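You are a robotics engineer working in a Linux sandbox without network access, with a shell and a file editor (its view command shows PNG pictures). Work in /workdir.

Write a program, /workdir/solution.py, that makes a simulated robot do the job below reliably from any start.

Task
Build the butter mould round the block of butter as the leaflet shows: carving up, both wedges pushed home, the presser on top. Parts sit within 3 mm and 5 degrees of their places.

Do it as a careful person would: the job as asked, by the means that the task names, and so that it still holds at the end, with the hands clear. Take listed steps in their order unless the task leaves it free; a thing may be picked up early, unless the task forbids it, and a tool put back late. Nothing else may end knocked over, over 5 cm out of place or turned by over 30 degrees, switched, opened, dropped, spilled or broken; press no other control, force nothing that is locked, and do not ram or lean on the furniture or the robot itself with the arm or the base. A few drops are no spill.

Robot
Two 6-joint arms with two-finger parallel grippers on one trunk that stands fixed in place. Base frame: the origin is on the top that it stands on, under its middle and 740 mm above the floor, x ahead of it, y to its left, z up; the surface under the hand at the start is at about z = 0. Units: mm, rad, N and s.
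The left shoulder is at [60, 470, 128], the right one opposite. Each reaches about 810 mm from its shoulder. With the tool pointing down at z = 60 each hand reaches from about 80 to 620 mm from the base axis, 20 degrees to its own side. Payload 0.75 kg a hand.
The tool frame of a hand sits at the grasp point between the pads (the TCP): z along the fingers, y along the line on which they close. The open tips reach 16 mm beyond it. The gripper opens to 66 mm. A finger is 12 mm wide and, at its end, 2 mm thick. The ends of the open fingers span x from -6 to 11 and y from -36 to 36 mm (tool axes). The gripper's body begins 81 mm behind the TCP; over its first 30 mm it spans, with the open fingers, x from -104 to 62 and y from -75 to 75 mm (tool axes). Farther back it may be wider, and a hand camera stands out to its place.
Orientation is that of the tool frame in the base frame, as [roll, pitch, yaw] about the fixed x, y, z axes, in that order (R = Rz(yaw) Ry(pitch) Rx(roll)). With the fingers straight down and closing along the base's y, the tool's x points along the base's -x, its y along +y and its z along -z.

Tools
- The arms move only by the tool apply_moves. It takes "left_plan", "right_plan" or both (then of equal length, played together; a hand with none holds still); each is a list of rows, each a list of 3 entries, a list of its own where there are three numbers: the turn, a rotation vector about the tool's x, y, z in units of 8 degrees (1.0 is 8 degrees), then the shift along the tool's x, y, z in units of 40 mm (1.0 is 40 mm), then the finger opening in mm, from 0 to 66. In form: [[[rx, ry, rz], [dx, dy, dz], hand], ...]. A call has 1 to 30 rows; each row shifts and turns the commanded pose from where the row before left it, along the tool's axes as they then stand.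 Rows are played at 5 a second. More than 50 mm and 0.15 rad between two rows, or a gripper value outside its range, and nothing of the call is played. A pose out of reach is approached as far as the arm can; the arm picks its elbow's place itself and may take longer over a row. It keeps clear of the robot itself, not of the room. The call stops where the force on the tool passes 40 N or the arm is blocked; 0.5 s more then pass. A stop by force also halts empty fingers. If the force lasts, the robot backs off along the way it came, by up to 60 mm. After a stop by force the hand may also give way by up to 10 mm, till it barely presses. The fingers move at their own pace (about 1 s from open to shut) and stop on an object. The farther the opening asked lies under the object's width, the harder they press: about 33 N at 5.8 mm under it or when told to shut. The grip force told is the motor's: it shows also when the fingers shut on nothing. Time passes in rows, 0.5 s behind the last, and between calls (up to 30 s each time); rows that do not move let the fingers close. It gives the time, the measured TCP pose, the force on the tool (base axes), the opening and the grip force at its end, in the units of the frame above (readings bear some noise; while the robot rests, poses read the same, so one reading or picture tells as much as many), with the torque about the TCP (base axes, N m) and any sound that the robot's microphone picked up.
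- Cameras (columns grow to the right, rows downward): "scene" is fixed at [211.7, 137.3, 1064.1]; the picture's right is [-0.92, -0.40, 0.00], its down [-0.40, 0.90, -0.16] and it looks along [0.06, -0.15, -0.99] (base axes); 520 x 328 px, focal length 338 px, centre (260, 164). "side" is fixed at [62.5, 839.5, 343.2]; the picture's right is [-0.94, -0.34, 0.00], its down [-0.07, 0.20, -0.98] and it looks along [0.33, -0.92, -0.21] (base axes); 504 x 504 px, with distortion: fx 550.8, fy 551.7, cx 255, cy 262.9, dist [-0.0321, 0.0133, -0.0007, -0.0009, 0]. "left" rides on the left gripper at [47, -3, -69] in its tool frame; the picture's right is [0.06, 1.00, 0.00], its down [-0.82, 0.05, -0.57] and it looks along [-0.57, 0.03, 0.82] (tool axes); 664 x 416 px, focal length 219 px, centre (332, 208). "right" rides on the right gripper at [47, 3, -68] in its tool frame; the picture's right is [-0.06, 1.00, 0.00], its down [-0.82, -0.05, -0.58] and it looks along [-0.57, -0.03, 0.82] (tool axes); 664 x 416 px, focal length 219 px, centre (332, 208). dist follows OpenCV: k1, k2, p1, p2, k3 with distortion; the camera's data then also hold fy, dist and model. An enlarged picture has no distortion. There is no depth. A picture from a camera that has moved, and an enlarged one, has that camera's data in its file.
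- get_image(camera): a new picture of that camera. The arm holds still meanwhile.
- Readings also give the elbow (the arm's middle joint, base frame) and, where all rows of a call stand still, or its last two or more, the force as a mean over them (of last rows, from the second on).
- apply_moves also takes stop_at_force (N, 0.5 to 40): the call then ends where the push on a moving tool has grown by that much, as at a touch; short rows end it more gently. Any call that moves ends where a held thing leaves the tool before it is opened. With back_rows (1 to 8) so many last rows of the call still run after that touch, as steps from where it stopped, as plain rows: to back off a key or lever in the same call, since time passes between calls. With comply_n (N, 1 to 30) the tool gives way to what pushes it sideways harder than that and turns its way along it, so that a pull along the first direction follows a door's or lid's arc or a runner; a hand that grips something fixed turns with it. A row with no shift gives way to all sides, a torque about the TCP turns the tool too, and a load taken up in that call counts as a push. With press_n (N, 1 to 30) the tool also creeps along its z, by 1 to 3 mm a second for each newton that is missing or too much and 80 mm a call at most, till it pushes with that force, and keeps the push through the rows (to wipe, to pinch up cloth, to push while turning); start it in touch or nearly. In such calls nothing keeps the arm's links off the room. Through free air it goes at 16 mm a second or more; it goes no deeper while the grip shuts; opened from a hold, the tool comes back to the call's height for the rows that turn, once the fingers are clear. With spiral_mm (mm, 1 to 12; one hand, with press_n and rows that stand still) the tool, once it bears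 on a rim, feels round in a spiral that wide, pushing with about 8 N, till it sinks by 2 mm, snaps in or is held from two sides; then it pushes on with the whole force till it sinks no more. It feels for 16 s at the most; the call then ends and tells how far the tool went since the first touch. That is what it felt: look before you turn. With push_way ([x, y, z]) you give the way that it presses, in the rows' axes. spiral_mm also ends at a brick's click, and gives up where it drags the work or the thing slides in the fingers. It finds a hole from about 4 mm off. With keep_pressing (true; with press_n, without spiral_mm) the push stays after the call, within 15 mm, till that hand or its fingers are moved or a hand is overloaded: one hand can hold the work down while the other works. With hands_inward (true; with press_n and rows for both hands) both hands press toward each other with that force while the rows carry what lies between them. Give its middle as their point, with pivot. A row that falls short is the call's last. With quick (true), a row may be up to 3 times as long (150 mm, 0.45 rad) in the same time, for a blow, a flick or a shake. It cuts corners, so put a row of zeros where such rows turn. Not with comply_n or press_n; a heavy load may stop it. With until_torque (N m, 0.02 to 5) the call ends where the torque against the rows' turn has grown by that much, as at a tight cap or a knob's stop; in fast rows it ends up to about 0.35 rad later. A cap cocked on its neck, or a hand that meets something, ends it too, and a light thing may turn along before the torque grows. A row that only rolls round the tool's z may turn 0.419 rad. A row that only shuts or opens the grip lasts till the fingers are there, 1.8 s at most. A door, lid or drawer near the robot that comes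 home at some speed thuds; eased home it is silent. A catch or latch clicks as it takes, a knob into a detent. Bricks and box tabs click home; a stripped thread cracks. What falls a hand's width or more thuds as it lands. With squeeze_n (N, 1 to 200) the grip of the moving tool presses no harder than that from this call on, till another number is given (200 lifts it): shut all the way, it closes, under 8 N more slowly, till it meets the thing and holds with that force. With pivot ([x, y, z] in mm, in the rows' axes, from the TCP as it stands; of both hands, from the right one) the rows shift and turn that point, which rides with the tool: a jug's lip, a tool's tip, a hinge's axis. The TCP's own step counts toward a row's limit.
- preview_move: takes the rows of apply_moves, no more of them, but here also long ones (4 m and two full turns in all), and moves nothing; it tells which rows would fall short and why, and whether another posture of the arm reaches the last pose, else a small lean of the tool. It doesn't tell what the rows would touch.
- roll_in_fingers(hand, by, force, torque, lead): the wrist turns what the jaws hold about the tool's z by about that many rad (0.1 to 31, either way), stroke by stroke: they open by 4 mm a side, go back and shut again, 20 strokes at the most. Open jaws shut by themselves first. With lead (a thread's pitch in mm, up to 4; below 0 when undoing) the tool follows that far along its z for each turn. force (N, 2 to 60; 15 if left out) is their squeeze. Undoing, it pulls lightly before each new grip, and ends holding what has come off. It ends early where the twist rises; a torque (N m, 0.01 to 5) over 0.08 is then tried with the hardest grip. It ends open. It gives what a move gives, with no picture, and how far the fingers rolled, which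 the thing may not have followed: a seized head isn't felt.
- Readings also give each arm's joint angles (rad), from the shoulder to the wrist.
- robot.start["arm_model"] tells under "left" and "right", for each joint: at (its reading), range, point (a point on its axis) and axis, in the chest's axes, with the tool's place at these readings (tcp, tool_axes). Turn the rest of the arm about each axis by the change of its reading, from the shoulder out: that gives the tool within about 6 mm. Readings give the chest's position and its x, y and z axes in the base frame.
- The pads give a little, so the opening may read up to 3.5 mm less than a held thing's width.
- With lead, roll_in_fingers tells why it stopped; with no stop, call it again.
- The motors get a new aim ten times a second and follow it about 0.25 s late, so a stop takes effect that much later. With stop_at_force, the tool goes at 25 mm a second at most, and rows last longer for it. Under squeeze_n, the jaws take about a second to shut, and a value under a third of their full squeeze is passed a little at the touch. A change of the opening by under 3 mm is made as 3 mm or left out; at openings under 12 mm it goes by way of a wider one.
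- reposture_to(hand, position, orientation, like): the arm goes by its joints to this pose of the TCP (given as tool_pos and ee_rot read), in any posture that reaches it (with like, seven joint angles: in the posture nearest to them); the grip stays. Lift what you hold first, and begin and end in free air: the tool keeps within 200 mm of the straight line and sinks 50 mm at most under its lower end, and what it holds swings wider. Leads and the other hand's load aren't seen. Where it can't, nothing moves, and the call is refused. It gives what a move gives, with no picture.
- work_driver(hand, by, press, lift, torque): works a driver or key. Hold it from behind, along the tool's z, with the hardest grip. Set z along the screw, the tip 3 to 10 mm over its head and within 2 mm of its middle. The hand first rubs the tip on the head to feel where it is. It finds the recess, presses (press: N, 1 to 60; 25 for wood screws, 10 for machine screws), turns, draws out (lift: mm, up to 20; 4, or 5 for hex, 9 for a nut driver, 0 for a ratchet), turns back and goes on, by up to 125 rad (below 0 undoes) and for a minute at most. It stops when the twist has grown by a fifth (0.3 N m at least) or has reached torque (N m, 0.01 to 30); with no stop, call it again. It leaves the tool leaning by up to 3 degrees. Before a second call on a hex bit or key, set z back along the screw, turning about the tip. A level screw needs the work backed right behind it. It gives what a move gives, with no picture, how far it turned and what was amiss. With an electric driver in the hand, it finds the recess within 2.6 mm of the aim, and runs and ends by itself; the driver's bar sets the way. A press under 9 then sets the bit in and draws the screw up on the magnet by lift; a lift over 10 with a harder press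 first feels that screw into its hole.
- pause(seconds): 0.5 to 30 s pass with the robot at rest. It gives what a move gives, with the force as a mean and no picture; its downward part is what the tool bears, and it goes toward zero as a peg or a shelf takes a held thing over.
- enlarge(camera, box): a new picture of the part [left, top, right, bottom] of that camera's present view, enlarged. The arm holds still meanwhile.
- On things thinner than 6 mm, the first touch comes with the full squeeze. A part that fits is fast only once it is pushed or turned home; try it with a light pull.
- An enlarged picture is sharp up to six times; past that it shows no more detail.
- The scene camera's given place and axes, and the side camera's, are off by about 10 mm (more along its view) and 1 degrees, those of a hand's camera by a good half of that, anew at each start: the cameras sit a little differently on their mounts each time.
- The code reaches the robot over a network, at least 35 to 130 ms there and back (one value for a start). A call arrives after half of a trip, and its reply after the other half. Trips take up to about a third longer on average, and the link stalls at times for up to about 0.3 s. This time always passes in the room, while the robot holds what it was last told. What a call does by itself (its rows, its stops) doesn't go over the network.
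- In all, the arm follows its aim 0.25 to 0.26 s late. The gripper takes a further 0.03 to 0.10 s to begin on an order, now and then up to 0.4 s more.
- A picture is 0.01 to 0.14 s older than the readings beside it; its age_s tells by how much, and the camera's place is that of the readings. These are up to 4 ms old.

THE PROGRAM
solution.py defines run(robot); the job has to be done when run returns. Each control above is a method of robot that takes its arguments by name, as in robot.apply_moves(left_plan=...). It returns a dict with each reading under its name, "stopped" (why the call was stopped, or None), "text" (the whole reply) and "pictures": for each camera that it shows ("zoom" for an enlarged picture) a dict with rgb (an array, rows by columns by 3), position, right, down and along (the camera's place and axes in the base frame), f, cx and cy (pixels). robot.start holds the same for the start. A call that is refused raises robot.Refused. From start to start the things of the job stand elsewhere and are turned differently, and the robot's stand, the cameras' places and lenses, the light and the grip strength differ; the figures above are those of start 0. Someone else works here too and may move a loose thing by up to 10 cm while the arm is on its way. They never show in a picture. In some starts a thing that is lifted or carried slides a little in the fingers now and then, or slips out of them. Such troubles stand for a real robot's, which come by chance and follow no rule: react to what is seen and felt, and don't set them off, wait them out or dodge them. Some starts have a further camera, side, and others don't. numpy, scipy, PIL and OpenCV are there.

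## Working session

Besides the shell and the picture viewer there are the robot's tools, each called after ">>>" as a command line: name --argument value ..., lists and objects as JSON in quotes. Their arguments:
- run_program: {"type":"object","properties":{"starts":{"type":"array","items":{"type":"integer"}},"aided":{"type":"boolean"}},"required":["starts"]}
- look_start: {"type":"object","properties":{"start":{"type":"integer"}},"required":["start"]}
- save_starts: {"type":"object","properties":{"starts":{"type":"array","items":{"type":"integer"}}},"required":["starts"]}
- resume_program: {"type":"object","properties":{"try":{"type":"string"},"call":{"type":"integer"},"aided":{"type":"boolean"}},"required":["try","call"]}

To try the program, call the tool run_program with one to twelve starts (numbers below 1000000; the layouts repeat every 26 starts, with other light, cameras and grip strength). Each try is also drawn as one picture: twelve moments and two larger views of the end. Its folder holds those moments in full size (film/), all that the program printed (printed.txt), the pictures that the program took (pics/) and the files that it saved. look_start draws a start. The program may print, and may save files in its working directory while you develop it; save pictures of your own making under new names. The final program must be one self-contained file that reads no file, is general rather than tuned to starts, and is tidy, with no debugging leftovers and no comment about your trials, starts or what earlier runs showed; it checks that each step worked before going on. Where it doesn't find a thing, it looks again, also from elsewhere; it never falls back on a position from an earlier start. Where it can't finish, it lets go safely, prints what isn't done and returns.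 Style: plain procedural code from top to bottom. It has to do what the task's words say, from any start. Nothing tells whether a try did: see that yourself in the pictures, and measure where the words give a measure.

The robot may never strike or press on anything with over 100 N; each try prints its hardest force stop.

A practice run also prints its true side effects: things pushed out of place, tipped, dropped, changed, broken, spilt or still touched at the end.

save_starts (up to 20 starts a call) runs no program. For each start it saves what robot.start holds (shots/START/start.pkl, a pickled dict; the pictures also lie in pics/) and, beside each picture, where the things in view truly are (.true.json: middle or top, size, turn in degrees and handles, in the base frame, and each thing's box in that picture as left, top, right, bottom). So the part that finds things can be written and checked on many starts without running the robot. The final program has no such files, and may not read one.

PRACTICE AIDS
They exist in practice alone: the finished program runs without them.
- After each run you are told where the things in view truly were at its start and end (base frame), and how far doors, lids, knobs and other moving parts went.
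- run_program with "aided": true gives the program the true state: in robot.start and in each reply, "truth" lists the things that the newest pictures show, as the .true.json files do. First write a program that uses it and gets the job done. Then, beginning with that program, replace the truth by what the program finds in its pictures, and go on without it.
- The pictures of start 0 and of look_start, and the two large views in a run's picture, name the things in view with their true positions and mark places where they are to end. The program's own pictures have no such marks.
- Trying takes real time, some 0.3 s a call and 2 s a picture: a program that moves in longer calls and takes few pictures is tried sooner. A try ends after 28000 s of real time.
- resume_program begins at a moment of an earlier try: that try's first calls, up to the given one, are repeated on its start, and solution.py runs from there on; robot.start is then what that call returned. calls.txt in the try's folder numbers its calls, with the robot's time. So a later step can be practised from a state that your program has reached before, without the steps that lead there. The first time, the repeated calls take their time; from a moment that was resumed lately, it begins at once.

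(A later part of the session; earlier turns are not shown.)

```bash
cd /workdir; cat src/70_plan*
```

```text
# ---------------------------------------------------------------- how the parts go together

# For each kind of part, in the leaflet's order:
#   seats    its places on the bed
#   hover    the height over the seat at which it is clear of the whole mould
#   entry    heights over the seat at which it is lined up on its way down
#   slack    how well it has to be lined up
#   press    how far below its seat the hand aims
#   grips    (places along it, heights, turns of the jaws, width between them)
#   lift     how far it goes straight up when it is taken
#   squeeze  the grip force
PARTS = {
    'plate': dict(seats=[shift(z=18)], hover=58, entry=(11,), slack=1.2, press=3, lift=25, squeeze=200,
                  grips=[((0, 15, 30, 42), (8,), (0,), 58)]),
    'butter': dict(seats=[shift(z=33)], hover=45, entry=(5,), slack=1.4, press=0.5, lift=25, squeeze=5.5,
                   grips=[((0, 6, 12), (33, 24), (0,), 53)]),
    'side board': dict(seats=[turn @ shift(y=36, z=12) for turn in (np.eye(4), HALF_TURN)], hover=105, entry=(70, 10),
                       slack=1.6, press=3, lift=35, squeeze=200, grips=[((0, 22, 44), (72,), (0,), 12)]),
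    'end board': dict(seats=[shift(x=x, z=18) @ rot_z(np.pi / 2) for x in (-65, 65)], hover=110, entry=(83,),
                      slack=1.5, press=3, lift=35, squeeze=200, grips=[((0, 11, 22), (68,), (0,), 10)]),
    'wedge': dict(seats=[turn @ shift(y=45, z=18.3) @ rot_x(-0.058) for turn in (np.eye(4), HALF_TURN)], hover=100,
                  entry=(83, 49), slack=1.8, press=3, lift=45, squeeze=200,
                  grips=[((0,), (87, 58), (0,), 13), ((0,), (87, 50), (90,), 24)]),
    'tie bar': dict(seats=[shift(x=x, z=97) @ rot_z(np.pi / 2) for x in (-80.3, 80.3)], hover=42, entry=(23,),
                    slack=1.2, press=3, lift=25, squeeze=200, grips=[((0, 12, 24, 38), (8,), (0,), 16)]),
    'presser': dict(seats=[shift(z=77)], hover=55, entry=(23,), slack=0.8, press=0, lift=25, squeeze=200,
                    grips=[((0,), (47,), (0, 45, 90, 135), 32)]),
}
# The parts that are known to sit right, each with its seat.
SEATED = {}
# The grasps that have been tried: (hand, part, the tool's pose in the part's axes).
TRIED = []
# The parts that were not where the hand came for them, once for each time.
MISSED = []


def ways_round(part, seat):
    """A side board has its grooves inward; every other part fits both ways round."""
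    return [seat] if kind(part) == 'side board' else [seat, seat @ HALF_TURN]


def grasps(part):
    """The ways to hold a part, with the tool's pose in the part's axes, the most natural first."""
    found, soft = [], part == 'butter'
    for places, heights, turns, width in PARTS[kind(part)]['grips']:
        places = sorted({sign * place for place in places for sign in (-1, 1)})
        for place, height, turn, flip, lean, cant in itertools.product(
                places, heights, turns, (0, 180), range(-50, 51, 10), range(-12, 13, 6) if soft else [0]):
            pose = shift(x=place, z=height) @ rot_z(np.radians(turn + flip)) @ rot_y(np.radians(lean))
            cost = (lean / 35) ** 2 + (place / (10 if soft else 45)) ** 2 + (heights[0] - height) / 20 + abs(cant) / 8
            found.append(dict(pose=pose @ rot_x(np.pi + np.radians(cant)) @ inv(PAD), width=width, cost=cost,
                              rough=False))
    return sorted(found, key=lambda grasp: grasp['cost'])


def rough_grasps(part):
    """Ways to take a fallen part by whatever of it can be reached. They only serve to hand it over."""
    pose, middle, found = world(part), middle_of(part), []
    for box, axis, flip in itertools.product(BOXES[kind(part)], range(3), (1, -1)):
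        low, size = np.array(box[::2]), np.ptp(np.reshape(box, (3, 2)), axis=1)
        closing = flip * pose[:3, axis]
        if size[axis] > 58 or abs(closing[2]) > 0.8:
            continue
        level = np.cross((0, 0, 1), closing) / norm(closing[:2])
        down = frame(np.c_[level, closing, np.cross(level, closing)])
        places = [[size[k] / 2] if k == axis or size[k] < 26 else np.linspace(10, size[k] - 10, int(size[k] / 25) + 2)
                  for k in range(3)]
        for spot, lean in itertools.product(carry(pose, low + list(itertools.product(*places))), range(-45, 46, 15)):
            tool = shift(*spot) @ down @ rot_y(np.radians(lean)) @ inv(PAD)
            cost = 1 + (lean / 35) ** 2 + (closing[2] / 0.6) ** 2 + (norm((spot - middle)[:2]) / 60) ** 2
            found.append(dict(pose=inv(pose) @ tool, width=size[axis], cost=cost, rough=True))
    return found


def opening_for(grasp, room):
    return min(66, grasp['width'] + 2 * room)


def strain(hand, tools, opening, boxes):
    """How awkward these tool poses are for the arm: near its limits or near things. Infinite if impossible."""
    path = [reach(hand, tool) for tool in tools]
    if any(q is None for q in path) or np.ptp(path, axis=0).max() > 1.2:
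        return np.inf
    stretch = min(q[2] for q in path)
    limit = min(np.minimum(JOINT_HIGH - q, q - JOINT_LOW).min() for q in path)
    if stretch < 0.5 or limit < 0.07:
        return np.inf
    room = min(clearance(hand, path, jaw_points(opening), boxes, False).min() + 2,
               clearance(hand, path, BODY_POINTS, boxes).min() - 8)
    if room < 4:
        return np.inf
    return (max(0, 12 - room) / 8) ** 2 + (max(0, 0.95 - stretch) / 0.35) ** 2 + (max(0, 0.2 - limit) / 0.15) ** 2


def backed(tool, distance):
    return tool @ shift(z=-distance)


def in_hand(hand):
    return inv(world(hand)) @ world(ARM[hand]['load'])


def lift_for(part, grasp):
    """How far a part goes straight up when it is taken. A roughly held one gets room to swing down."""
    if grasp['rough']:
        return norm(corners_of([part]) - (world(part) @ grasp['pose'])[:3, 3], axis=1).max() + 30
    return PARTS[kind(part)]['hover' if rides_on(part, 'bed') else 'lift'] + 25 * (part in FALLEN)


def staleness(hand, part, grasp):
    """A cost for being like a grasp that has led to nothing before."""
    return sum(1.5 * np.exp(-(apart(pose, grasp['pose'])[1] / 0.3) ** 2) for *who, pose in TRIED if who == [hand, part])


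def takings(hand, part):
    """The grasps with which this hand can take a part, or the one with which it has it, each with its cost."""
    if base_of(part) in HANDS:
        return [dict(ARM[hand]['grasp'], pose=inv(in_hand(hand)), cost=0)] if base_of(part) == hand else []
    boxes, found = surroundings(hand, (), False), []
    for grasp in grasps(part) + (rough_grasps(part) if part in FALLEN else []):
        tool, opening = world(part) @ grasp['pose'], opening_for(grasp, room_for(part))
        sunk = max(1.5 - carry(tool, jaw_points(opening))[:, 2].min(), 0)
        if sunk < 3:
            tool = shift(z=sunk) @ tool
            tools = [tool, backed(tool, 25), backed(tool, 55), shift(z=lift_for(part, grasp)) @ tool]
            cost = grasp['cost'] + staleness(hand, part, grasp) + strain(hand, tools, opening, boxes)
            found.append(dict(grasp, pose=inv(world(part)) @ tool, cost=cost))
    return sorted((grasp for grasp in found if grasp['cost'] < np.inf), key=lambda grasp: grasp['cost'])


def room_for(part):
    """How far each jaw stays from a part while the hand comes for it."""
    return 5 if rides_on(part, 'bed') else 11


def seatings(hand, part, seat, choices, limit):
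    """The ways for this hand to bring a part to a seat, as plans, the cheapest first."""
    boxes, found = surroundings(hand, [part], False), []
    hover = PARTS[kind(part)]['hover']
    for grasp in (grasp for grasp in choices if not grasp['rough']):
        if len(found) >= limit and grasp['cost'] > found[limit - 1]['cost']:
            break
        for way in ways_round(part, seat):
            tool = world('bed') @ way @ grasp['pose']
            tools = [tool, backed(tool, 30), shift(z=hover / 2) @ tool, shift(z=hover) @ tool]
            cost = grasp['cost'] + strain(hand, tools, opening_for(grasp, 4), boxes)
            if cost < np.inf:
                found.append(dict(cost=cost, part=part, hand=hand, grasp=grasp, seat=way))
        found.sort(key=lambda plan: plan['cost'])
    return found[:limit]


def hands_apart(giving, taking):
    """The room between two hands that hold the same part."""
    boxes = hand_boxes(giving['pose'], giving['width'])
    tools = [backed(taking['pose'], distance) for distance in (0, 20, 45)]
    jaws = distance_to(boxes, np.array([carry(tool, jaw_points(taking['width'])) for tool in tools]))
    bodies = distance_to(boxes, np.array([carry(tool, BODY_POINTS) for tool in tools]))
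    return min(jaws.min(), bodies.min() - 15)


def underside(giver, giving, taking):
    """The direction in a part that points down while it changes hands. On its pin it can tilt only a little."""
    if not giving['rough']:
        return np.array([0, 0, -1.0])
    down = giving['pose'][:3, 2] + taking['pose'][:3, 2] + 1e-6
    down /= norm(down)
    if by_pin(giver):
        now = -world(ARM[giver]['load'])[2, :3]
        down = now + (down - now) * min(1, 0.35 / norm(down - now))
    return down / norm(down)


def plan_meeting(giver, part, giving, taking):
    """The best pose in the air for a part to change hands, or None."""
    taker, best = OTHER[giver], (2, None)
    tilt = Rotation.align_vectors([(0, 0, -1)], [underside(giver, giving, taking)])[0].as_matrix()
    boxes = surroundings(giver, [part], False)
    for x, y, z, turn in itertools.product((200, 300), (0, -90, 90), (110, 170, 230), np.radians(range(0, 360, 30))):
        pose = shift(x, y, z) @ rot_z(turn) @ frame(tilt)
        tool = pose @ giving['pose']
        cost = z / 400 + strain(giver, [tool, backed(tool, 45)], 40, boxes)
        if cost < best[0] and distance_to(boxes, thing_points(part, pose)[None])[0] > 40:
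            others = boxes + arm_boxes(giver, reach(giver, tool))
            cost += strain(taker, [pose @ backed(taking['pose'], distance) for distance in (0, 55)], 66, others)
            if cost < best[0]:
                best = (cost, pose)
    return best[1]


def handover_cost(giver, giving, ending):
    """The cost of both grasps, and more where a hand would have to lie nearly level."""
    down = underside(giver, giving, ending['grasp'])
    steepness = min(grasp['pose'][:3, 2] @ down for grasp in (giving, ending['grasp']))
    return 2 + giving['cost'] + ending['cost'] + (max(0.64 - steepness, 0) / 0.15) ** 2


def plan_handover(giver, part, seat, choices):
    """The best way for one hand to take a part and for the other one to bring it to a seat, or None.

    With no seat, the other hand only gets a proper hold of the part.
    """
    endings = [dict(cost=grasp['cost'], part=part, hand=OTHER[giver], grasp=grasp, seat=None) for grasp in grasps(part)]
    if seat is not None and choices:
        endings = seatings(OTHER[giver], part, seat, grasps(part), 160)
    pairs = sorted(itertools.product(choices[:300], endings[:300]), key=lambda pair: handover_cost(giver, *pair))[:15000]
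    for giving, ending in itertools.islice((pair for pair in pairs if hands_apart(pair[0], pair[1]['grasp']) > 5), 30):
        meeting = plan_meeting(giver, part, giving, ending['grasp'])
        if meeting is not None:
            return dict(ending, cost=handover_cost(giver, giving, ending), giving=giving, meeting=meeting)
    return None


def plan_carry(parts, seats):
    """The best way to bring one of these parts to the hardest of these seats, with one hand or with both."""
    choices = {(hand, part): takings(hand, part) for hand in HANDS for part in parts}

    def handovers(seat):
        return list(filter(None, (plan_handover(hand, part, seat, found) for (hand, part), found in choices.items())))

    best = []
    for seat in seats:
        plans = [plan for (hand, part), found in choices.items() for plan in seatings(hand, part, seat, found, 1)]
        if not plans or min(plan['cost'] for plan in plans) > 5:
            plans += handovers(seat)
        if plans:
            best.append(min(plans, key=lambda plan: plan['cost']))
    return max(best or handovers(None), key=lambda plan: plan['cost'] * (1 if best else -1), default=None)


def lookouts(hand, target, boxes):
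    """Postures from which a hand's camera sees a point, at most two from each side."""
    for bearing in np.radians(range(0, 360, 20)):
        for rise in np.radians((30, 48)):
            for distance, lean in itertools.product((250, 310, 380), np.radians((20, 5, 40))):
                facing = shift(*target) @ rot_z(bearing)
                eye = carry(facing, distance * np.array([np.cos(rise), 0, np.sin(rise)]))
                tool = frame((facing @ rot_y(lean) @ rot_x(np.pi))[:3, :3], eye)
                q = reach(hand, tool @ shift(*-NODES[hand + ' camera']['pose'][:3, 3]))
                if q is not None and q[2] > 0.6 and clearance(hand, [q], hand_points(66), boxes)[0] > 35:
                    yield q
                    break


def blind_view(hand, points):
    """What an enlarged picture of these points would be like, without taking it."""
    view = WHOLE[hand]
    box = zoom_box(view, points, 8)
    scale = view['rgb'].shape[1] / (box[2] - box[0])
    return dict(view, f=view['f'] * scale, centre=(view['centre'] - box[:2]) * scale)


def plan_lookout(hand, part, seat, in_hand):
    """The posture from which the other hand best sees the part go into its seat, or None."""
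    helper, entry = OTHER[hand], PARTS[kind(part)]['entry']
    kept = {name: dict(node) for name, node in NODES.items()}
    boxes = surroundings(helper, [part], False)
    for height in (PARTS[kind(part)]['hover'] + 10, 0, entry[-1]):
        tool = shift(z=height) @ world('bed') @ seat @ inv(in_hand)
        boxes += hand_boxes(tool, 40) + [(tool @ in_hand, BOXES[kind(part)][0])]
        if reach(hand, tool) is not None:
            boxes += arm_boxes(hand, reach(hand, tool))
    move_node(hand, tool)
    attach(part, None, tool @ in_hand)
    names = [name for name in things('bed') if name != part] + [part]
    points = corners_of(names)

    def knowledge(each):
        view = blind_view(each, points)
        marks = edge_marks(view, names, 12)
        slopes = sensitivity(view, marks, [part, hand, helper])
        return slopes.T * np.where(norm(marks['change'], axis=1) > 0.2, 1, 0.2) @ slopes

    known = knowledge(hand) + np.diag(np.tile((2 * HAND_LEEWAY) ** -2, 3))
    best = (np.inf, None)
    for q in lookouts(helper, (tool @ in_hand)[:3, 3] * (0.5, 0.5, 1) + world('bed')[:3, 3] / 2, boxes):
        move_node(helper, true_pose(helper, q))
        doubt = np.diag(inv(known + knowledge(helper)))[:6] @ np.array([1, 1, 1, 50, 50, 50]) ** 2
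        if doubt < best[0]:
            best = (doubt, q)
    NODES.update(kept)
    return best[1]
```

```bash
cd /workdir; cat src/80_work*; cat dev/dbg.py dev/drop.py dev/first3.py dev/res.py
```

```text
# ---------------------------------------------------------------- the work

def travel_to(hand, tool):
    q = reach(hand, tool)
    if q is None:
        raise Trouble(f'the {hand} hand cannot reach that far')
    travel(hand, q)


def settle(hand):
    drive(hand, [ARM[hand]['aim']] * 2)


def let_go(hand):
    """Open the jaws a little and draw the hand back."""
    ARM[hand]['load'] = None
    set_fingers(hand, opening_for(ARM[hand]['grasp'], 4), squeeze_n=200)
    settle(hand)
    push_to(hand, backed(world(hand), 30), 6)


def close_in(hand, part, grasp):
    """Bring the open jaws round a part, looking as they come."""
    for doubt, distance in ((25, 22), (4, 7), (4, 0)):
        if not look([hand], part, doubt):
            MISSED.append(part)
            raise Trouble(f'the {kind(part)} is not where it was')
        goal = backed(world(part) @ grasp['pose'], distance)
        go_to(hand, goal)
        if apart(world(hand), goal)[0] > 4.5:
            raise Trouble(f'the {hand} hand cannot get to the {kind(part)}')


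def take_hold(hand, part, grasp):
    """Bring the hand to a part and shut the jaws on it. If that fails, the hand draws back."""
    arm, opening = ARM[hand], opening_for(grasp, room_for(part))
    set_fingers(hand, opening)
    travel_to(hand, backed(world(part) @ grasp['pose'], 55))
    arm['grasp'], outside = grasp, world(hand)
    try:
        close_in(hand, part, grasp)
        set_fingers(hand, 0, squeeze_n=PARTS[kind(part)]['squeeze'])
        settle(hand)
        if not holds(hand):
            raise Trouble(f'the {hand} hand did not get hold of the {kind(part)}')
    except Trouble:
        TRIED.append((hand, part, grasp['pose']))
        set_fingers(hand, opening, squeeze_n=200)
        push_to(hand, backed(world(hand), max((inv(outside) @ world(hand))[2, 3], 0)))
        raise
    miss = to_steps(inv(PAD) @ inv(world(hand)) @ world(part) @ grasp['pose'] @ PAD)
    hold_at(hand, part, world(hand) @ PAD @ from_steps(miss * (1, 0, 1, 0.5, 1, 0)) @ inv(grasp['pose'] @ PAD))
    arm['load'] = part


def pick_up(hand, part, grasp):
    lift = lift_for(part, grasp)
    park(OTHER[hand])
    NODES[part]['origin'] = world(part)
    take_hold(hand, part, grasp)
    push_to(hand, shift(z=lift) @ aimed(hand), 5)
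    if grasp['rough']:
        settle(hand)
        see_hang(hand)


def hand_over(taker, part, grasp, meeting):
    giver = OTHER[taker]
    park(taker)
    travel_to(giver, meeting @ inv(in_hand(giver)))
    take_hold(taker, part, grasp)
    let_go(giver)
    park(giver)


def misfit(part, place):
    """How far the corners of a part's foot are from a place on the bed: sideways and upward, at most."""
    foot = foot_of(part)
    error = carry(inv(world('bed')) @ world(part), foot) - carry(place, foot)
    return norm(error[:, :2], axis=1).max(), abs(error[:, 2]).max()


def over_seat(seat, height):
    """The place so high over a seat. Above the boards it follows the way that they lean."""
    boards = [name for name in SEATED if kind(name) == 'side board']
    sway = np.zeros(3)
    if len(boards) == 2 and seat[2, 3] + height > 90:
        sway = np.mean([((NODES[name]['pose'] - NODES[name]['home']) @ (0, 0, 85, 1))[:3] for name in boards], 0)
    return shift(*sway[:2]) @ seat @ shift(z=height)


def tool_for(hand, place):
    return world('bed') @ place @ inv(in_hand(hand))


def watch(hands, part, doubt=0):
    if not look(hands, part, doubt, 'bed'):
        raise Trouble(f'the {kind(part)} and the mould do not look as expected')


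def line_up(hand, hands, part, seat, height):
    slack = PARTS[kind(part)]['slack']
    for _ in range(5):
        go_to(hand, tool_for(hand, over_seat(seat, height)), 6, 0.8 * slack)
        watch(hands, part)
        sideways, upward = misfit(part, over_seat(seat, height))
        if sideways < slack and upward < 2.5:
            return


def lower(hand, goal):
    """Let the load down to a goal in short stages, keeping it in line. Returns False where something holds it up."""
    for stage in between(aimed(hand), goal, 8, 1):
        for _ in range(3):
            stopped = push_to(hand, stage, 3)
            points, miss = miss_of(hand, stage)
            if stopped or miss[:, 2].mean() > 5:
                return False
            if norm(miss[:, :2], axis=1).max() < 1.6 or not allow_for(hand, points, miss * (1, 1, 0)):
                break
    return True


def wiggle(hand, part):
    """Feel round with a light push, so that a part that rests on a rim finds its way in."""
    centre = world(part)
    tool = inv(centre) @ shift(z=-4) @ world(hand)
    path = []
    for angle in np.linspace(0, 4 * np.pi, 20):
        radius = 3.5 * np.sin(angle / 4) ** 0.5
        path.append(reach(hand, centre @ shift(radius * np.cos(angle), radius * np.sin(angle))
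                          @ rot_z(0.006 * radius * np.sin(1.5 * angle)) @ tool))
    drive(hand, [q for q in path if q is not None])


def sits(part, seat):
    """Whether a part is down on its seat. Only the butter and the presser have room to be off sideways."""
    rise = carry(inv(world('bed') @ seat) @ world(part), foot_of(part))[:, 2]
    return (misfit(part, seat)[0] < (3 if part in ('butter', 'presser') else 5)
            and -5 < rise.min() and rise.max() < (3.3 if kind(part) == 'wedge' else 2.3))


def set_in(hand, part, seat):
    """Carry the part to the mould and lower it into its seat while the other hand watches."""
    helper, how = OTHER[hand], PARTS[kind(part)]
    travel_to(hand, tool_for(hand, over_seat(seat, how['hover'])))
    lookout = plan_lookout(hand, part, seat, in_hand(hand))
    hands = [hand]
    if lookout is not None:
        set_fingers(helper, 66)
        travel(helper, lookout)
        hands.append(helper)
    watch(hands, part, 25)
    for again in range(5):
        for upper, under in zip(how['entry'], [*how['entry'][1:], -how['press']]):
            if again and under > misfit(part, seat)[1] + 2:
                continue
            line_up(hand, hands, part, seat, upper)
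            if not lower(hand, tool_for(hand, over_seat(seat, under))):
                wiggle(hand, part)
                if not lower(hand, tool_for(hand, over_seat(seat, under))):
                    break
        watch(hands, part)
        if sits(part, seat):
            break
        push_to(hand, shift(z=3) @ world(hand), 3)
    else:
        raise Trouble(f'the {kind(part)} does not go into its place')
    if kind(part) == 'wedge':
        push_home(hand, hands, part)
    attach(part, 'bed')
    NODES[part]['home'] = seat
    let_go(hand)
    watch(hands, part)
    if not sits(part, seat):
        raise Trouble(f'the {kind(part)} does not sit right')
    SEATED[part] = seat


def push_home(hand, hands, wedge):
    """Push a wedge down firmly: the arm gives like a spring, with about a newton for each millimetre."""
    resting = aimed(hand)
    push_to(hand, shift(z=-16) @ resting, 2.5)
    settle(hand)
    push_to(hand, world(hand), 3)
    watch(hands, wedge)


def bring(sort):
    """Bring one more part of this kind to its seat, or at least into a hand that has a proper hold of it."""
    if sort == 'butter':
        clear_mould()
    parts = [name for name in NODES if kind(name) == sort and name not in SEATED]
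    seats = [seat for seat in PARTS[sort]['seats']
             if all(norm(seat[:3, 3] - taken[:3, 3]) > 1 for taken in SEATED.values())]
    begun = [name for name in parts if base_of(name) in HANDS + ('bed',)]
    plan = plan_carry(begun or FALLEN.intersection(parts), seats) or not begun and plan_carry(parts, seats)
    if not plan:
        for hand in HANDS:
            if ARM[hand]['load']:
                put_down(hand)
        raise Trouble(f'neither hand can bring the {sort} to its place')
    hand, part = plan['hand'], plan['part']
    if base_of(part) not in HANDS:
        grasp = plan.get('giving', plan['grasp'])
        pick_up(OTHER[hand] if 'giving' in plan else hand, part, grasp)
        if grasp['rough']:
            return
    if 'giving' in plan:
        hand_over(hand, part, plan['grasp'], plan['meeting'])
    if plan['seat'] is not None:
        set_in(hand, part, plan['seat'])


def put_down(hand):
    """Set a hand's load down on a free spot of the table, or else on whatever is under it."""
    part, grasp, boxes = ARM[hand]['load'], ARM[hand]['grasp'], surroundings(hand)
    tilt = frame(world(part)[:3, :3] if grasp['rough'] else np.eye(3))
    lowest, best = thing_points(part, tilt)[:, 2].min(), (-1.5, None)
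    for x, y, turn in itertools.product(range(140, 540, 50), range(-400, 401, 50), np.radians(range(0, 360, 45))):
        pose = shift(x, y, -lowest) @ rot_z(turn) @ tilt
        cost = -min(distance_to(boxes, thing_points(part, pose)[None])[0], 60) / 10
        if cost < best[0]:
            tool = pose @ inv(in_hand(hand))
            cost += strain(hand, [tool, backed(tool, 30), shift(z=50) @ tool], opening_for(grasp, 11), boxes)
            best = min(best, (cost, tool), key=lambda pair: pair[0])
    if best[1] is not None:
        travel_to(hand, shift(z=50) @ best[1])
    lower(hand, shift(z=-5 - corners_of([part])[:, 2].min()) @ world(hand))
    attach(part, None)
    FALLEN.add(part)
    let_go(hand)


def butter_has_shifted():
    """Have the free hands look whether the butter still sits where it was set."""
    hands = []
    for hand in HANDS:
        postures = [] if ARM[hand]['load'] else list(lookouts(hand, middle_of('butter'), surroundings(hand)))
        if postures:
            travel(hand, min(postures, key=lambda q: norm(q - PARKED)))
            hands.append(hand)
    return (hands and look(hands, 'bed', 25)
            and not (look(hands, 'butter', 0) and misfit('butter', SEATED['butter'])[0] < 3.5))


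def clear_mould():
    """Take the side boards off the mould again, so that the butter can be set anew."""
    for board in sorted(('side board 1', 'side board 2'), key=lambda name: -middle_of(name)[2]):
        if base_of(board) not in HANDS + ('long rack',) and norm(middle_of(board) - middle_of('butter')) < 110:
            choices = [(hand, grasp) for hand in HANDS if not ARM[hand]['load'] for grasp in takings(hand, board)]
            if not choices:
                raise Trouble('neither hand can take the side board off the mould')
            hand, grasp = min(choices, key=lambda choice: choice[1]['cost'])
            SEATED.pop(board, None)
            pick_up(hand, board, grasp)
        if base_of(board) in HANDS:
            put_down(base_of(board))


def recover(sort):
    """After trouble: draw the hands back, and look at the table again."""
    for hand in HANDS:
        part = ARM[hand]['load']
        if part:
            place = inv(world('bed')) @ world(part)
            top = PARTS[kind(part)]['hover'] + PARTS[kind(part)]['seats'][0][2, 3]
            if norm(place[:2, 3]) < 130 and place[2, 3] < top:
                push_to(hand, shift(z=top - place[2, 3]) @ aimed(hand), 5)
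            if ARM[hand]['grasp']['rough']:
                see_hang(hand)
        elif ARM[hand]['opening'] == 0:
            set_fingers(hand, opening_for(ARM[hand]['grasp'], 7), squeeze_n=200)
            push_to(hand, shift(z=40) @ aimed(hand))
    for part in set(MISSED):
        if MISSED.count(part) > 1 and base_of(part) not in HANDS:
            MISSED.remove(part)
            lose(part)
    if 'slab' not in NODES:
        put('slab', None, NOWHERE)
    survey(['bed'] + [base_of(name) for name in NODES if kind(name) == sort])
    if sort == 'side board' and butter_has_shifted():
        del SEATED['butter']


def steps_left():
    return [sort for sort, how in PARTS.items() if sum(kind(name) == sort for name in SEATED) < len(how['seats'])]


def works(action, *arguments):
    """Do something and tell whether it worked."""
    try:
        action(*arguments)
    except (Trouble, ValueError, LINK['robot'].Refused) as trouble:
        print('Trouble:', trouble)
        return False
    return True


def build():
    """Go through the leaflet's steps; a step that goes wrong is looked at and begun again."""
    rounds, fine = [], True
    while steps_left() and rounds.count(steps_left()[0]) < 14:
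        rounds.append(steps_left()[0])
        fine = (fine or works(recover, steps_left()[0])) and works(bring, steps_left()[0])


def run(robot):
    wake(robot)
    for name, contents in STOCK.items():
        put(name, None, NOWHERE)
        for part, pose in contents.items():
            put(part, name, pose)
    works(survey, [name for name in STOCK if name != 'leaflet'], True)
    build()
    for hand in HANDS:
        if ARM[hand]['load']:
            works(put_down, hand)
        works(park, hand)
    print('Not done: ' + ', '.join(steps_left()) if steps_left() else 'Done: the mould is built.')


# ---- development only
import pickle as _pickle, time as _time
np.set_printoptions(precision=1, suppress=True, linewidth=200)
_TRAIL=[]; _TRUTH=[None]; _N=[0]; VERB=[1]; _CALL=[0]; _REC=[]; _PICS=[]; _LAST=[None]; _LASTP=[None]; DK=[1]
import builtins as _b
_say=_b.print; _LOG=[None]
def print(*a,**k):
    if _LOG[0]:
        _say(*a,file=_LOG[0],flush=True)
        if str(a[0]).strip().startswith(('Trouble','TROUBLE','GAVE','STOP','SOUND','Not done','Done')): _say('c%d'%_CALL[0],' '.join(map(str,a))[:130])
    else: _say(*a,**k)
def dump(sights, tag, k=1.5):
    ims=[]
    for view,names in sights:
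        m=view.get('marks') or edge_marks(view,names)
        im=cv2.resize(np.clip(view['rgb'][...,::-1]*1.2,0,255).astype(np.uint8),None,fx=k,fy=k,interpolation=cv2.INTER_CUBIC)
        if len(m['node']):
            for i,p in enumerate(project(view,marks_in_world(m))[0]):
                good='good' not in m or m['good'][i]
                cv2.circle(im,(int((p[0]*k-0.5)*16),int((p[1]*k-0.5)*16)),18,(0,255,0) if good else (0,0,255),-1,cv2.LINE_AA,4)
        ims.append(im)
    H=max(i.shape[0] for i in ims)
    cv2.imwrite(f'd{_N[0]:03d}{tag}.jpg',np.hstack([np.pad(i,((0,H-i.shape[0]),(0,0),(0,0))) for i in ims]))
def fmt(T):
    s=to_steps(T); return '[%.1f %.1f %.1f|%.1f %.1f %.1f]'%(*s[:3],*np.degrees(s[3:]))
TRUE={'butter mould bed':'bed','carved wheat plate':'plate','block of cold butter':'butter','grooved side board':'side board','end board':'end board','wedge':'wedge','tie bar':'tie bar','presser':'presser','wedge block':'wedge rack','short drying block':'short rack','long drying block':'long rack'}
def from_truth(truth):
    cnt={}
    for t in truth:
        k=TRUE.get(t['name'])
        if not k: continue
        cnt[k]=cnt.get(k,0)+1
        name=k+' %d'%cnt[k] if k in('side board','end board','wedge','tie bar') else k
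        put(name,None,shift(t['centre'][0],t['centre'][1],t['foot_top_z'][0])@rot_z(np.radians(t['yaw']+90*(k in('end board','tie bar')))))
def rack_truth():
    for n in list(NODES):
        r={'side board':'long rack','end board':'short rack','wedge':'wedge rack'}.get(kind(n))
        if r and r in NODES: attach(n,r); NODES[n]['home']=NODES[n]['pose']
def snapshot():
    return dict(WHOLE={h:dict(v,rgb=v['rgb'].shape,marks=None) for h,v in WHOLE.items()},nodes={n:{k:v for k,v in d.items() if k!='solids'} for n,d in NODES.items()},ARM={h:dict(ARM[h]) for h in HANDS},SEATED=dict(SEATED),LOST=dict(LOST),FALLEN=set(FALLEN),call=_CALL[0])
def restore_state(s):
    WHOLE.update({h:dict(v,rgb=np.zeros(v['rgb'],np.float32)) for h,v in s.get('WHOLE',{}).items()})
    LOST.clear(); FALLEN.clear(); FALLEN.update(s.get('FALLEN',())); NODES.clear(); SEATED.clear(); SEATED.update(s['SEATED'])
    for h in HANDS: ARM[h].update(errors=np.zeros(9),spread=np.diag([0.015, 0.02, 0.02, 0.04, 0.04, 0.04, 5, 5, 1]) ** 2); ARM[h].update(s['ARM'][h])
    for h in HANDS:
        if 'width' in ARM[h] and 'grasp' not in ARM[h]: ARM[h]['grasp']=dict(width=ARM[h]['width'],rough=False)
    for n,d in s['nodes'].items():
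        put(n,None,None,GRIPPER if n in HANDS else FINGER if n.endswith('finger 1') else mirrored(FINGER,1,-1)[len(FINGER):] if n.endswith('finger 2') else None); NODES[n].update(d)
    if isinstance(s.get('LOST'),dict): LOST.update(s['LOST'])
    else:
        for p in s.get('LOST',[]): o=s['ORIGIN'][p]; NODES[p]['origin']=world(o['parent'])@o['pose']; lose(p)
class _Robot:
    def __init__(s,r): s.r=r; s.start=r.start; s.Refused=r.Refused
    def __getattr__(s,n):
        def call(**k):
            rep=getattr(s.r,n)(**k); _CALL[0]+=1
            if n in('enlarge','get_image'):
                p=rep['pictures']['zoom' if n=='enlarge' else k['camera']]; _PICS.append({a:b for a,b in p.items() if a!='rgb'})
            for key in rep:
                if 'sound' in key or 'hear' in key: print('  SOUND',_CALL[0],rep[key])
            if n=='apply_moves':
                _TRAIL.append((_CALL[0],rep['t'],{h:(rep[h+'_tool_pos'],rep[h+'_finger_gap']) for h in HANDS}))
                for key in rep:
                    if 'out of reach' in key: print('  SHORT',_CALL[0],key[:5],str(rep[key])[-110:])
            if 'truth' in rep and n in('enlarge','get_image'): _TRUTH[0]=(_CALL[0],rep['truth'])
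            if rep.get('stopped'): print('  STOP',_CALL[0],rep['stopped'],'|',rep['text'][:200].replace('\n',' '))
            return rep
        return call
_fit=fit; _FITS=[]
def fit(sights,free,*a,**k):
    r=_fit(sights,free,*a,**k)
    if len(free)==1 and 'camera' not in str(free) and list(free)[0] not in HANDS: return r
    _FITS.append((r,[v['share'] for v,_ in sights])); _LAST[0]=sights; _LASTP[0]={n:d['pose'] for n,d in NODES.items()}; return r
_look=look
def true_pose_of(snap,h): return snap['nodes'][h]['pose']
def look(hands,name,doubt,also=None):
    snap=snapshot(); n=len(_PICS); _FITS.clear(); r=_look(hands,name,doubt,also)
    if VERB[0]:
        _REC.append(dict(n=_N[0],state=snap,args=(hands,name,doubt,also),pics=_PICS[n:],after=snapshot()))
        print('  look%03d c%d'%(_N[0],_CALL[0]),'' if r else 'FAILED',' / '.join('%.2f v'%f[name]+','.join('%.2f'%x for x in v) for f,v in _FITS),*[h[0]+fmt(inv(true_pose_of(snap,h))@world(h)) for h in hands if doubt>5],*['g'+fmt(inv(PAD)@NODES[h+' grip']['pose']) for h in HANDS if ARM[h]['load'] and doubt>5],'go',*_log); _log.clear()
        now={n:d['pose'] for n,d in NODES.items()}; set_poses(_LASTP[0]); dump(_LAST[0],'',DK[0]); set_poses(now); _N[0]+=1
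    return r
_misfit=misfit
def misfit(part,seat):
    r=_misfit(part,seat); print('      misfit %.1f %.1f'%r,fmt(inv(seat)@inv(world('bed'))@world(part))); return r
_push_to=push_to; _log=[]
def push_to(hand,goal,*a,**k):
    r=_push_to(hand,goal,*a,**k); m=miss_of(hand,goal)[1]; _log.append('%.1f%+.0f'%(norm(m[:,:2],axis=1).max(),m[:,2].mean())); return r
_wiggle=wiggle
def wiggle(hand,part):
    print('    WIGGLE',ARM[hand]['force']); _wiggle(hand,part)
_find_route=find_route
def find_route(hand,goal):
    t=_time.time(); r=_find_route(hand,goal)
    if r is None or _time.time()-t>3:
        print('  ROUTE',hand,r and len(r),'%.1fs'%(_time.time()-t)); _pickle.dump((snapshot(),hand,goal),open('route%03d.pkl'%_CALL[0],'wb'))
    return r
_plan_carry=plan_carry
def gfmt(g):
    T=g['pose']@PAD; return 'at%s z%s x%s'%(T[:3,3].round(),T[:3,2].round(2),T[:3,0].round(1))
def plan_carry(parts,seats):
    if VERB[0]: _pickle.dump(snapshot(),open('state%03d.pkl'%_CALL[0],'wb'))
    t=_time.time(); p=_plan_carry(parts,seats)
    if not p:
        if parts: print('PLAN c%d'%_CALL[0],'none for',parts,'%.0fs'%(_time.time()-t))
        return p
    print('PLAN c%d'%_CALL[0],p['part'],p['hand'],'%.1f'%p['cost'],gfmt(p['grasp']),*(('FROM',gfmt(p['giving']),fmt(p['meeting'])) if 'giving' in p else ()),'%.0fs'%(_time.time()-t)); return p
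_search=search
def search(view,wanted):
    r=_search(view,wanted)
    if wanted and VERB[0]: print('SEARCH',view['camera'],len(wanted),'missing',r,*[(n,fmt(world(n))) for n in wanted if len(wanted)<5 and n not in r])
    return r
_recover=recover
def recover(sort):
    _pickle.dump(snapshot(),open('state%03d.pkl'%_CALL[0],'wb'))
    for p in LOST: print('LOSTAT',p,fmt(LOST[p]),'from',fmt(NODES[p]['origin']))
    _recover(sort)
_locate=locate
def locate(part,views):
    snap=snapshot(); t=_time.time(); r=_locate(part,views); truth=None
    T=world(part); c=corners_of([part]); 
    if _LOG[0]:
        truth=[t for t in LINK['robot'].get_image(camera='scene').get('truth',[]) if TRUE.get(t['name'])==kind(part)] or [t for t in (_TRUTH[0] or (0,[]))[1] if TRUE.get(t['name'])==kind(part)]
        _pickle.dump((snap,part,[dict(v,rgb=v['rgb'].astype(np.uint8),marks=None) for v in views],truth),open('locate%03d.pkl'%_CALL[0],'wb'))
    print('LOCATE c%d'%_CALL[0],part,r,carry(T,np.array([0,0,max(b[5] for b in BOXES[kind(part)])/2])),'yaw %.0f tilt %.0f z %.0f..%.0f'%(np.degrees(heading(T)),np.degrees(np.arccos(T[2,2])),c[:,2].min(),c[:,2].max()),'%.0fs'%(_time.time()-t),*['TRUTH %s %s %s %s'%(t['centre'],t['yaw'],t['tilt'],t['foot_top_z']) for t in truth or []])
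    return r
_run=run
def run(robot):
    t=_time.time(); _LOG[0]=open('log.txt','w')
    try: _run(_Robot(robot))
    except Trouble as e: print('GAVE UP',e)
    finally:
        _pickle.dump(_REC,open('looks.pkl','wb')); _say('real %.0f s, cpu %.0f s'%(_time.time()-t,_time.process_time()),'seated',len(SEATED),'looks',_N[0])
# practice harness: opens the jaws under way, once for each listed kind
_DROP=dict(left=None,right=None); _NOW=[0]; _RNG=[None]
_pick_up=pick_up; _take_hold=take_hold
def take_hold(hand,part,grasp):
    _take_hold(hand,part,grasp)
    if _RNG[0] is None: _RNG[0]=np.random.default_rng(int(abs(world('bed')[0,3]*977)))
    if kind(part) in DROPS and part not in FALLEN and base_of(part)==hand and not ARM[OTHER[hand]]['load']:
        DROPS.remove(kind(part)); _DROP[hand]=_NOW[0]+_RNG[0].uniform(2.5,11); print('  ARMED',part,'%.1f'%(_DROP[hand]-_NOW[0]))
_getattr=_Robot.__getattr__
def _ga(s,n):
    f=_getattr(s,n)
    def call(**k):
        for h in HANDS:
            if not ARM[h]['load']: _DROP[h]=None
            elif n=='apply_moves' and _DROP[h] is not None and h+'_plan' in k:
                rows=k[h+'_plan']; i=max(0,int((_DROP[h]-_NOW[0])/0.2))
                if i<len(rows):
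                    k[h+'_plan']=[r if j<i else [r[0],r[1],min(66,ARM[h]['grasp']['width']+10)] for j,r in enumerate(rows)]
        rep=f(**k); _NOW[0]=rep.get('t',_NOW[0]); return rep
    return call
_Robot.__getattr__=_ga
DROPS=['plate','butter','side board','side board']
_steps_left=steps_left
def steps_left(): return [s for s in _steps_left() if s in('plate','butter','side board')]
def _run(robot):
    LINK['robot']=robot
    restore_state(_pickle.load(open(RESUME,'rb'))); note(robot.start); _N[0]=500
    _CALL[0]=int(RESUME[-7:-4]) if RESUME[-8]=='e' else int(RESUME[-8:-4])
    if LOST or FORCE: works(recover,steps_left()[0])
    build()
    for hand in HANDS:
        if ARM[hand]['load']: works(put_down,hand)
        works(park,hand)
    print('Done',steps_left())
FORCE=False
```

```bash
cd /workdir; cat /tmp/sub.py; cat /tmp/t2.py; cat /tmp/loc.py; cat dev/off.py; cat res.sh mkall.sh; grep -h "look[0-9]" runs/023_start*/log.txt | head -20
```

```text
def sub(p,a,b):
    p='/workdir/src/'+p if '/' not in p else p
    s=open(p).read(); assert s.count(a)==1,(p,a,s.count(a)); open(p,'w').write(s.replace(a,b))
def cut(p,a,b,new):
    p='/workdir/src/'+p if '/' not in p else p
    s=open(p).read(); i=s.index(a); j=s.index(b,i) if b else len(s); open(p,'w').write(s[:i]+new+s[j:])
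exec(open('/tmp/loc.py').read())
from multiprocessing import Pool
def one(f):
    part,views,truth=load_loc(f)
    if not truth: return None
    t=time.time(); r=_locate(part,views); T=world(part); c=carry(T,np.array([0,0,max(b[5] for b in BOXES[kind(part)])/2]))
    tr=min(truth,key=lambda t:norm(c-t['centre'])); d=c-tr['centre']; tilt=np.degrees(np.arccos(T[2,2]))
    dy=(np.degrees(heading(T))-tr['yaw']-90*(kind(part) in('end board','tie bar'))+90)%180-90
    tt=tr['tilt']
    if kind(part) in('butter','tie bar'): tt=min(tt,180-tt); tilt=min(tilt,180-tilt)
    bad=not r or norm(d[:2])>16 or abs(d[2])>4 or abs(tilt-tt)>7 or (abs(dy)>6 and (tt<45 or kind(part) not in('end board','tie bar')))
    return '%s %-32s %-13s %s d%s tilt %.0f/%.0f dyaw %.0f %.0fs'%('BAD' if bad else 'ok ',f[14:],part,r,d,tilt,tr['tilt'],dy,time.time()-t)
cv2.setNumThreads(1)
fs=sorted(f for a in sys.argv[1:] for f in glob.glob('/workdir/runs/%s/locate*.pkl'%a))
res=[r for r in Pool(4).map(one,fs,1) if r]
print('\n'.join(r for r in res if r.startswith('BAD'))); print(len(res),'cases')
exec(open('/workdir/dev/off.py').read())
VERB[0]=0
def load_loc(f):
    snap,part,views,truth=pickle.load(open(f,'rb')); restore_state(snap)
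    return part,[dict(v,rgb=v['rgb'].astype(np.float32)) for v in views],truth
def crop(view,p,r=130,size=320):
    px,d=project(view,np.array([p],float)); k=r*view['f']/d[0]; s=size/2/k
    M=np.array([[s,0,size/2-s*px[0,0]],[0,s,size/2-s*px[0,1]]])
    return cv2.warpAffine(view['rgb'][...,::-1].astype(np.uint8),M,(size,size),flags=cv2.INTER_CUBIC)
# offline helpers: exec the current modules
import glob,pickle,sys,time
exec(open('/workdir/dev/_all.py').read())
def load_survey(s):
    d=pickle.load(open(glob.glob(f'/workdir/runs/015_start{s}/survey.pkl')[0],'rb')); return d
def mosaic(cam,whole,tiles,n):
    v=view_of(cam,whole)
    if not tiles: return v
    v=dict(v,f=v['f']*n,centre=v['centre']*n,rgb=cv2.resize(v['rgb'],None,fx=n,fy=n))
    for t in tiles:
        t=view_of(cam,t); s=v['f']/t['f']; o=v['centre']-0.5-s*(t['centre']-0.5)
        cv2.warpAffine(t['rgb'],np.array([[s,0,o[0]],[0,s,o[1]]]),v['rgb'].shape[1::-1],v['rgb'],borderMode=cv2.BORDER_TRANSPARENT)
    return v
def restore(shot):
    NODES.clear()
    for h in HANDS: ARM[h].update(shot['ARM'][h])
    for n,(p,T) in shot['poses'].items():
        put(n,p,T,GRIPPER if n in HANDS else FINGER if n.endswith('finger 1') else mirrored(FINGER,1,-1)[len(FINGER):] if n.endswith('finger 2') else None)
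STARTS=[0,27,2,29,4,31,6,33,8,35,11,38]
def uniq(truth):
    out=[]
    for t in truth:
        if not any(u['name']==t['name'] and norm(np.array(u['centre'])-t['centre'])<8 for u in out): out.append(t)
    return out
import json
from PIL import Image
class Replay:
    """fake robot that hands out the recorded pictures of one look"""
    def __init__(s,run):
        s.run=f'/workdir/runs/{run}'; s.rec=pickle.load(open(s.run+'/looks.pkl','rb')); s.index={}
        for f in sorted(glob.glob(s.run+'/pics/*.json')):
            if 'true' in f: continue
            d=json.load(open(f))
            if 'position' in d and 'age_s' in d: s.index[s.key(d)]=f[:-4]+'png'
        s.start={'pictures':{}}
        for c in('left','right','scene'):
            d=json.load(open(f'{s.run}/pics/000_{c}.json')); d={k:np.array(v) if isinstance(v,list) else v for k,v in d.items()}
            s.start['pictures'][c]=dict(d,rgb=np.array(Image.open(f'{s.run}/pics/000_{c}.png').convert('RGB')))
        WHOLE.update({h:view_of(h,s.start['pictures'][h]) for h in HANDS})
    def key(s,d): return tuple(np.round(np.r_[d['position'],d['f'],d['cx'],d['cy'],1000*d['age_s']],1))
    def pic(s,d): return dict(d,rgb=np.array(Image.open(s.index[s.key(d)]).convert('RGB')))
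    def enlarge(s,camera,box): return {'pictures':{'zoom':s.pic(s.queue.pop(0))}}
    def get_image(s,camera): return {'pictures':{camera:s.pic(s.queue.pop(0))}}
    def load(s,n,which='state'):
        r=[x for x in s.rec if x['n']==n][0]; restore_state(r[which]); s.queue=list(r['pics']); LINK['robot']=s; return r['args']
    def look(s,n,which='state'):
        a=s.load(n,which); _N[0]=n; return look(*a)
#!/bin/bash
# usage: res.sh RUN CALL [extras]  -> solution.py that goes on from that run's saved state
cd /workdir; echo "RESUME='/workdir/runs/$1/state$(printf %03d $2).pkl'" > dev/_res.py; shift; shift; ./build.sh dev/dbg.py dev/_res.py dev/res.py "$@"
#!/bin/bash
cd /workdir; cat src/*.py dev/dbg.py > dev/_all.py
  look000 c32  0.96 v0.96 r[-0.3 -4.9 -0.0|0.6 0.1 -0.3] go
  look001 c34  0.95 v0.95 go 0.4-1
  look002 c37  0.93 v0.93 go 1.7-3 0.8-2
  look003 c47  0.90 v0.88,0.95 r[2.9 -0.8 -2.7|0.2 -0.3 -0.2] l[3.4 -1.6 -4.1|0.6 -0.2 -0.0] g[-0.4 0.0 -0.6|-0.1 0.3 -0.1] go 0.7-1 2.0-3
  look004 c52  0.96 v0.93,0.96 go 1.3-3 1.0-1 0.4-0
  look005 c56  0.94 v0.95,0.95 go 1.1+3 1.5+2
  look006 c61  0.97 v0.95,0.97 go 2.1-1
  look007 c65  0.93 v0.93 l[1.4 0.7 1.1|-0.1 0.2 0.1] go
  look008 c67  0.78 v0.78 go 1.4-0
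  look009 c70  0.66 v0.66 / 0.68 v0.68 / 0.66 v0.66 go 2.2+0 0.5-1
  look010 c81  0.73 v0.84,0.87 l[0.5 1.3 -1.5|1.2 -0.2 -0.2] r[1.5 0.4 -0.6|0.2 0.1 -0.5] g[-0.7 -0.5 0.6|0.3 -1.3 0.4] go 2.4-2 1.2+1 2.5-3
  look011 c85  0.72 v0.81,0.88 go 3.5+4 0.8+0
  look012 c90  0.70 v0.79,0.88 / 0.75 v0.86,0.86 go 1.0-3 1.5-2 0.4-1
  look013 c98  0.79 v0.89,0.87 go 2.5+2 1.5-1 1.4-0 1.7+1 1.6+1 1.6-0
  look014 c106  0.82 v0.92,0.86 go 0.4+5 2.9+3 2.1-3 0.8-4 1.3-1 0.7-1
  look015 c111  0.75 v0.89,0.84 go 2.0+0 2.5+0 0.8-0
  look016 c114  0.82 v0.89,0.88 go 0.9+3
  look017 c119  0.86 v0.95,0.87 go 1.5+3
  look018 c124  0.94 v0.97 l[0.6 -0.9 -0.9|0.2 -0.2 -0.0] go
  look019 c126  0.94 v0.97 go 0.3+0
```

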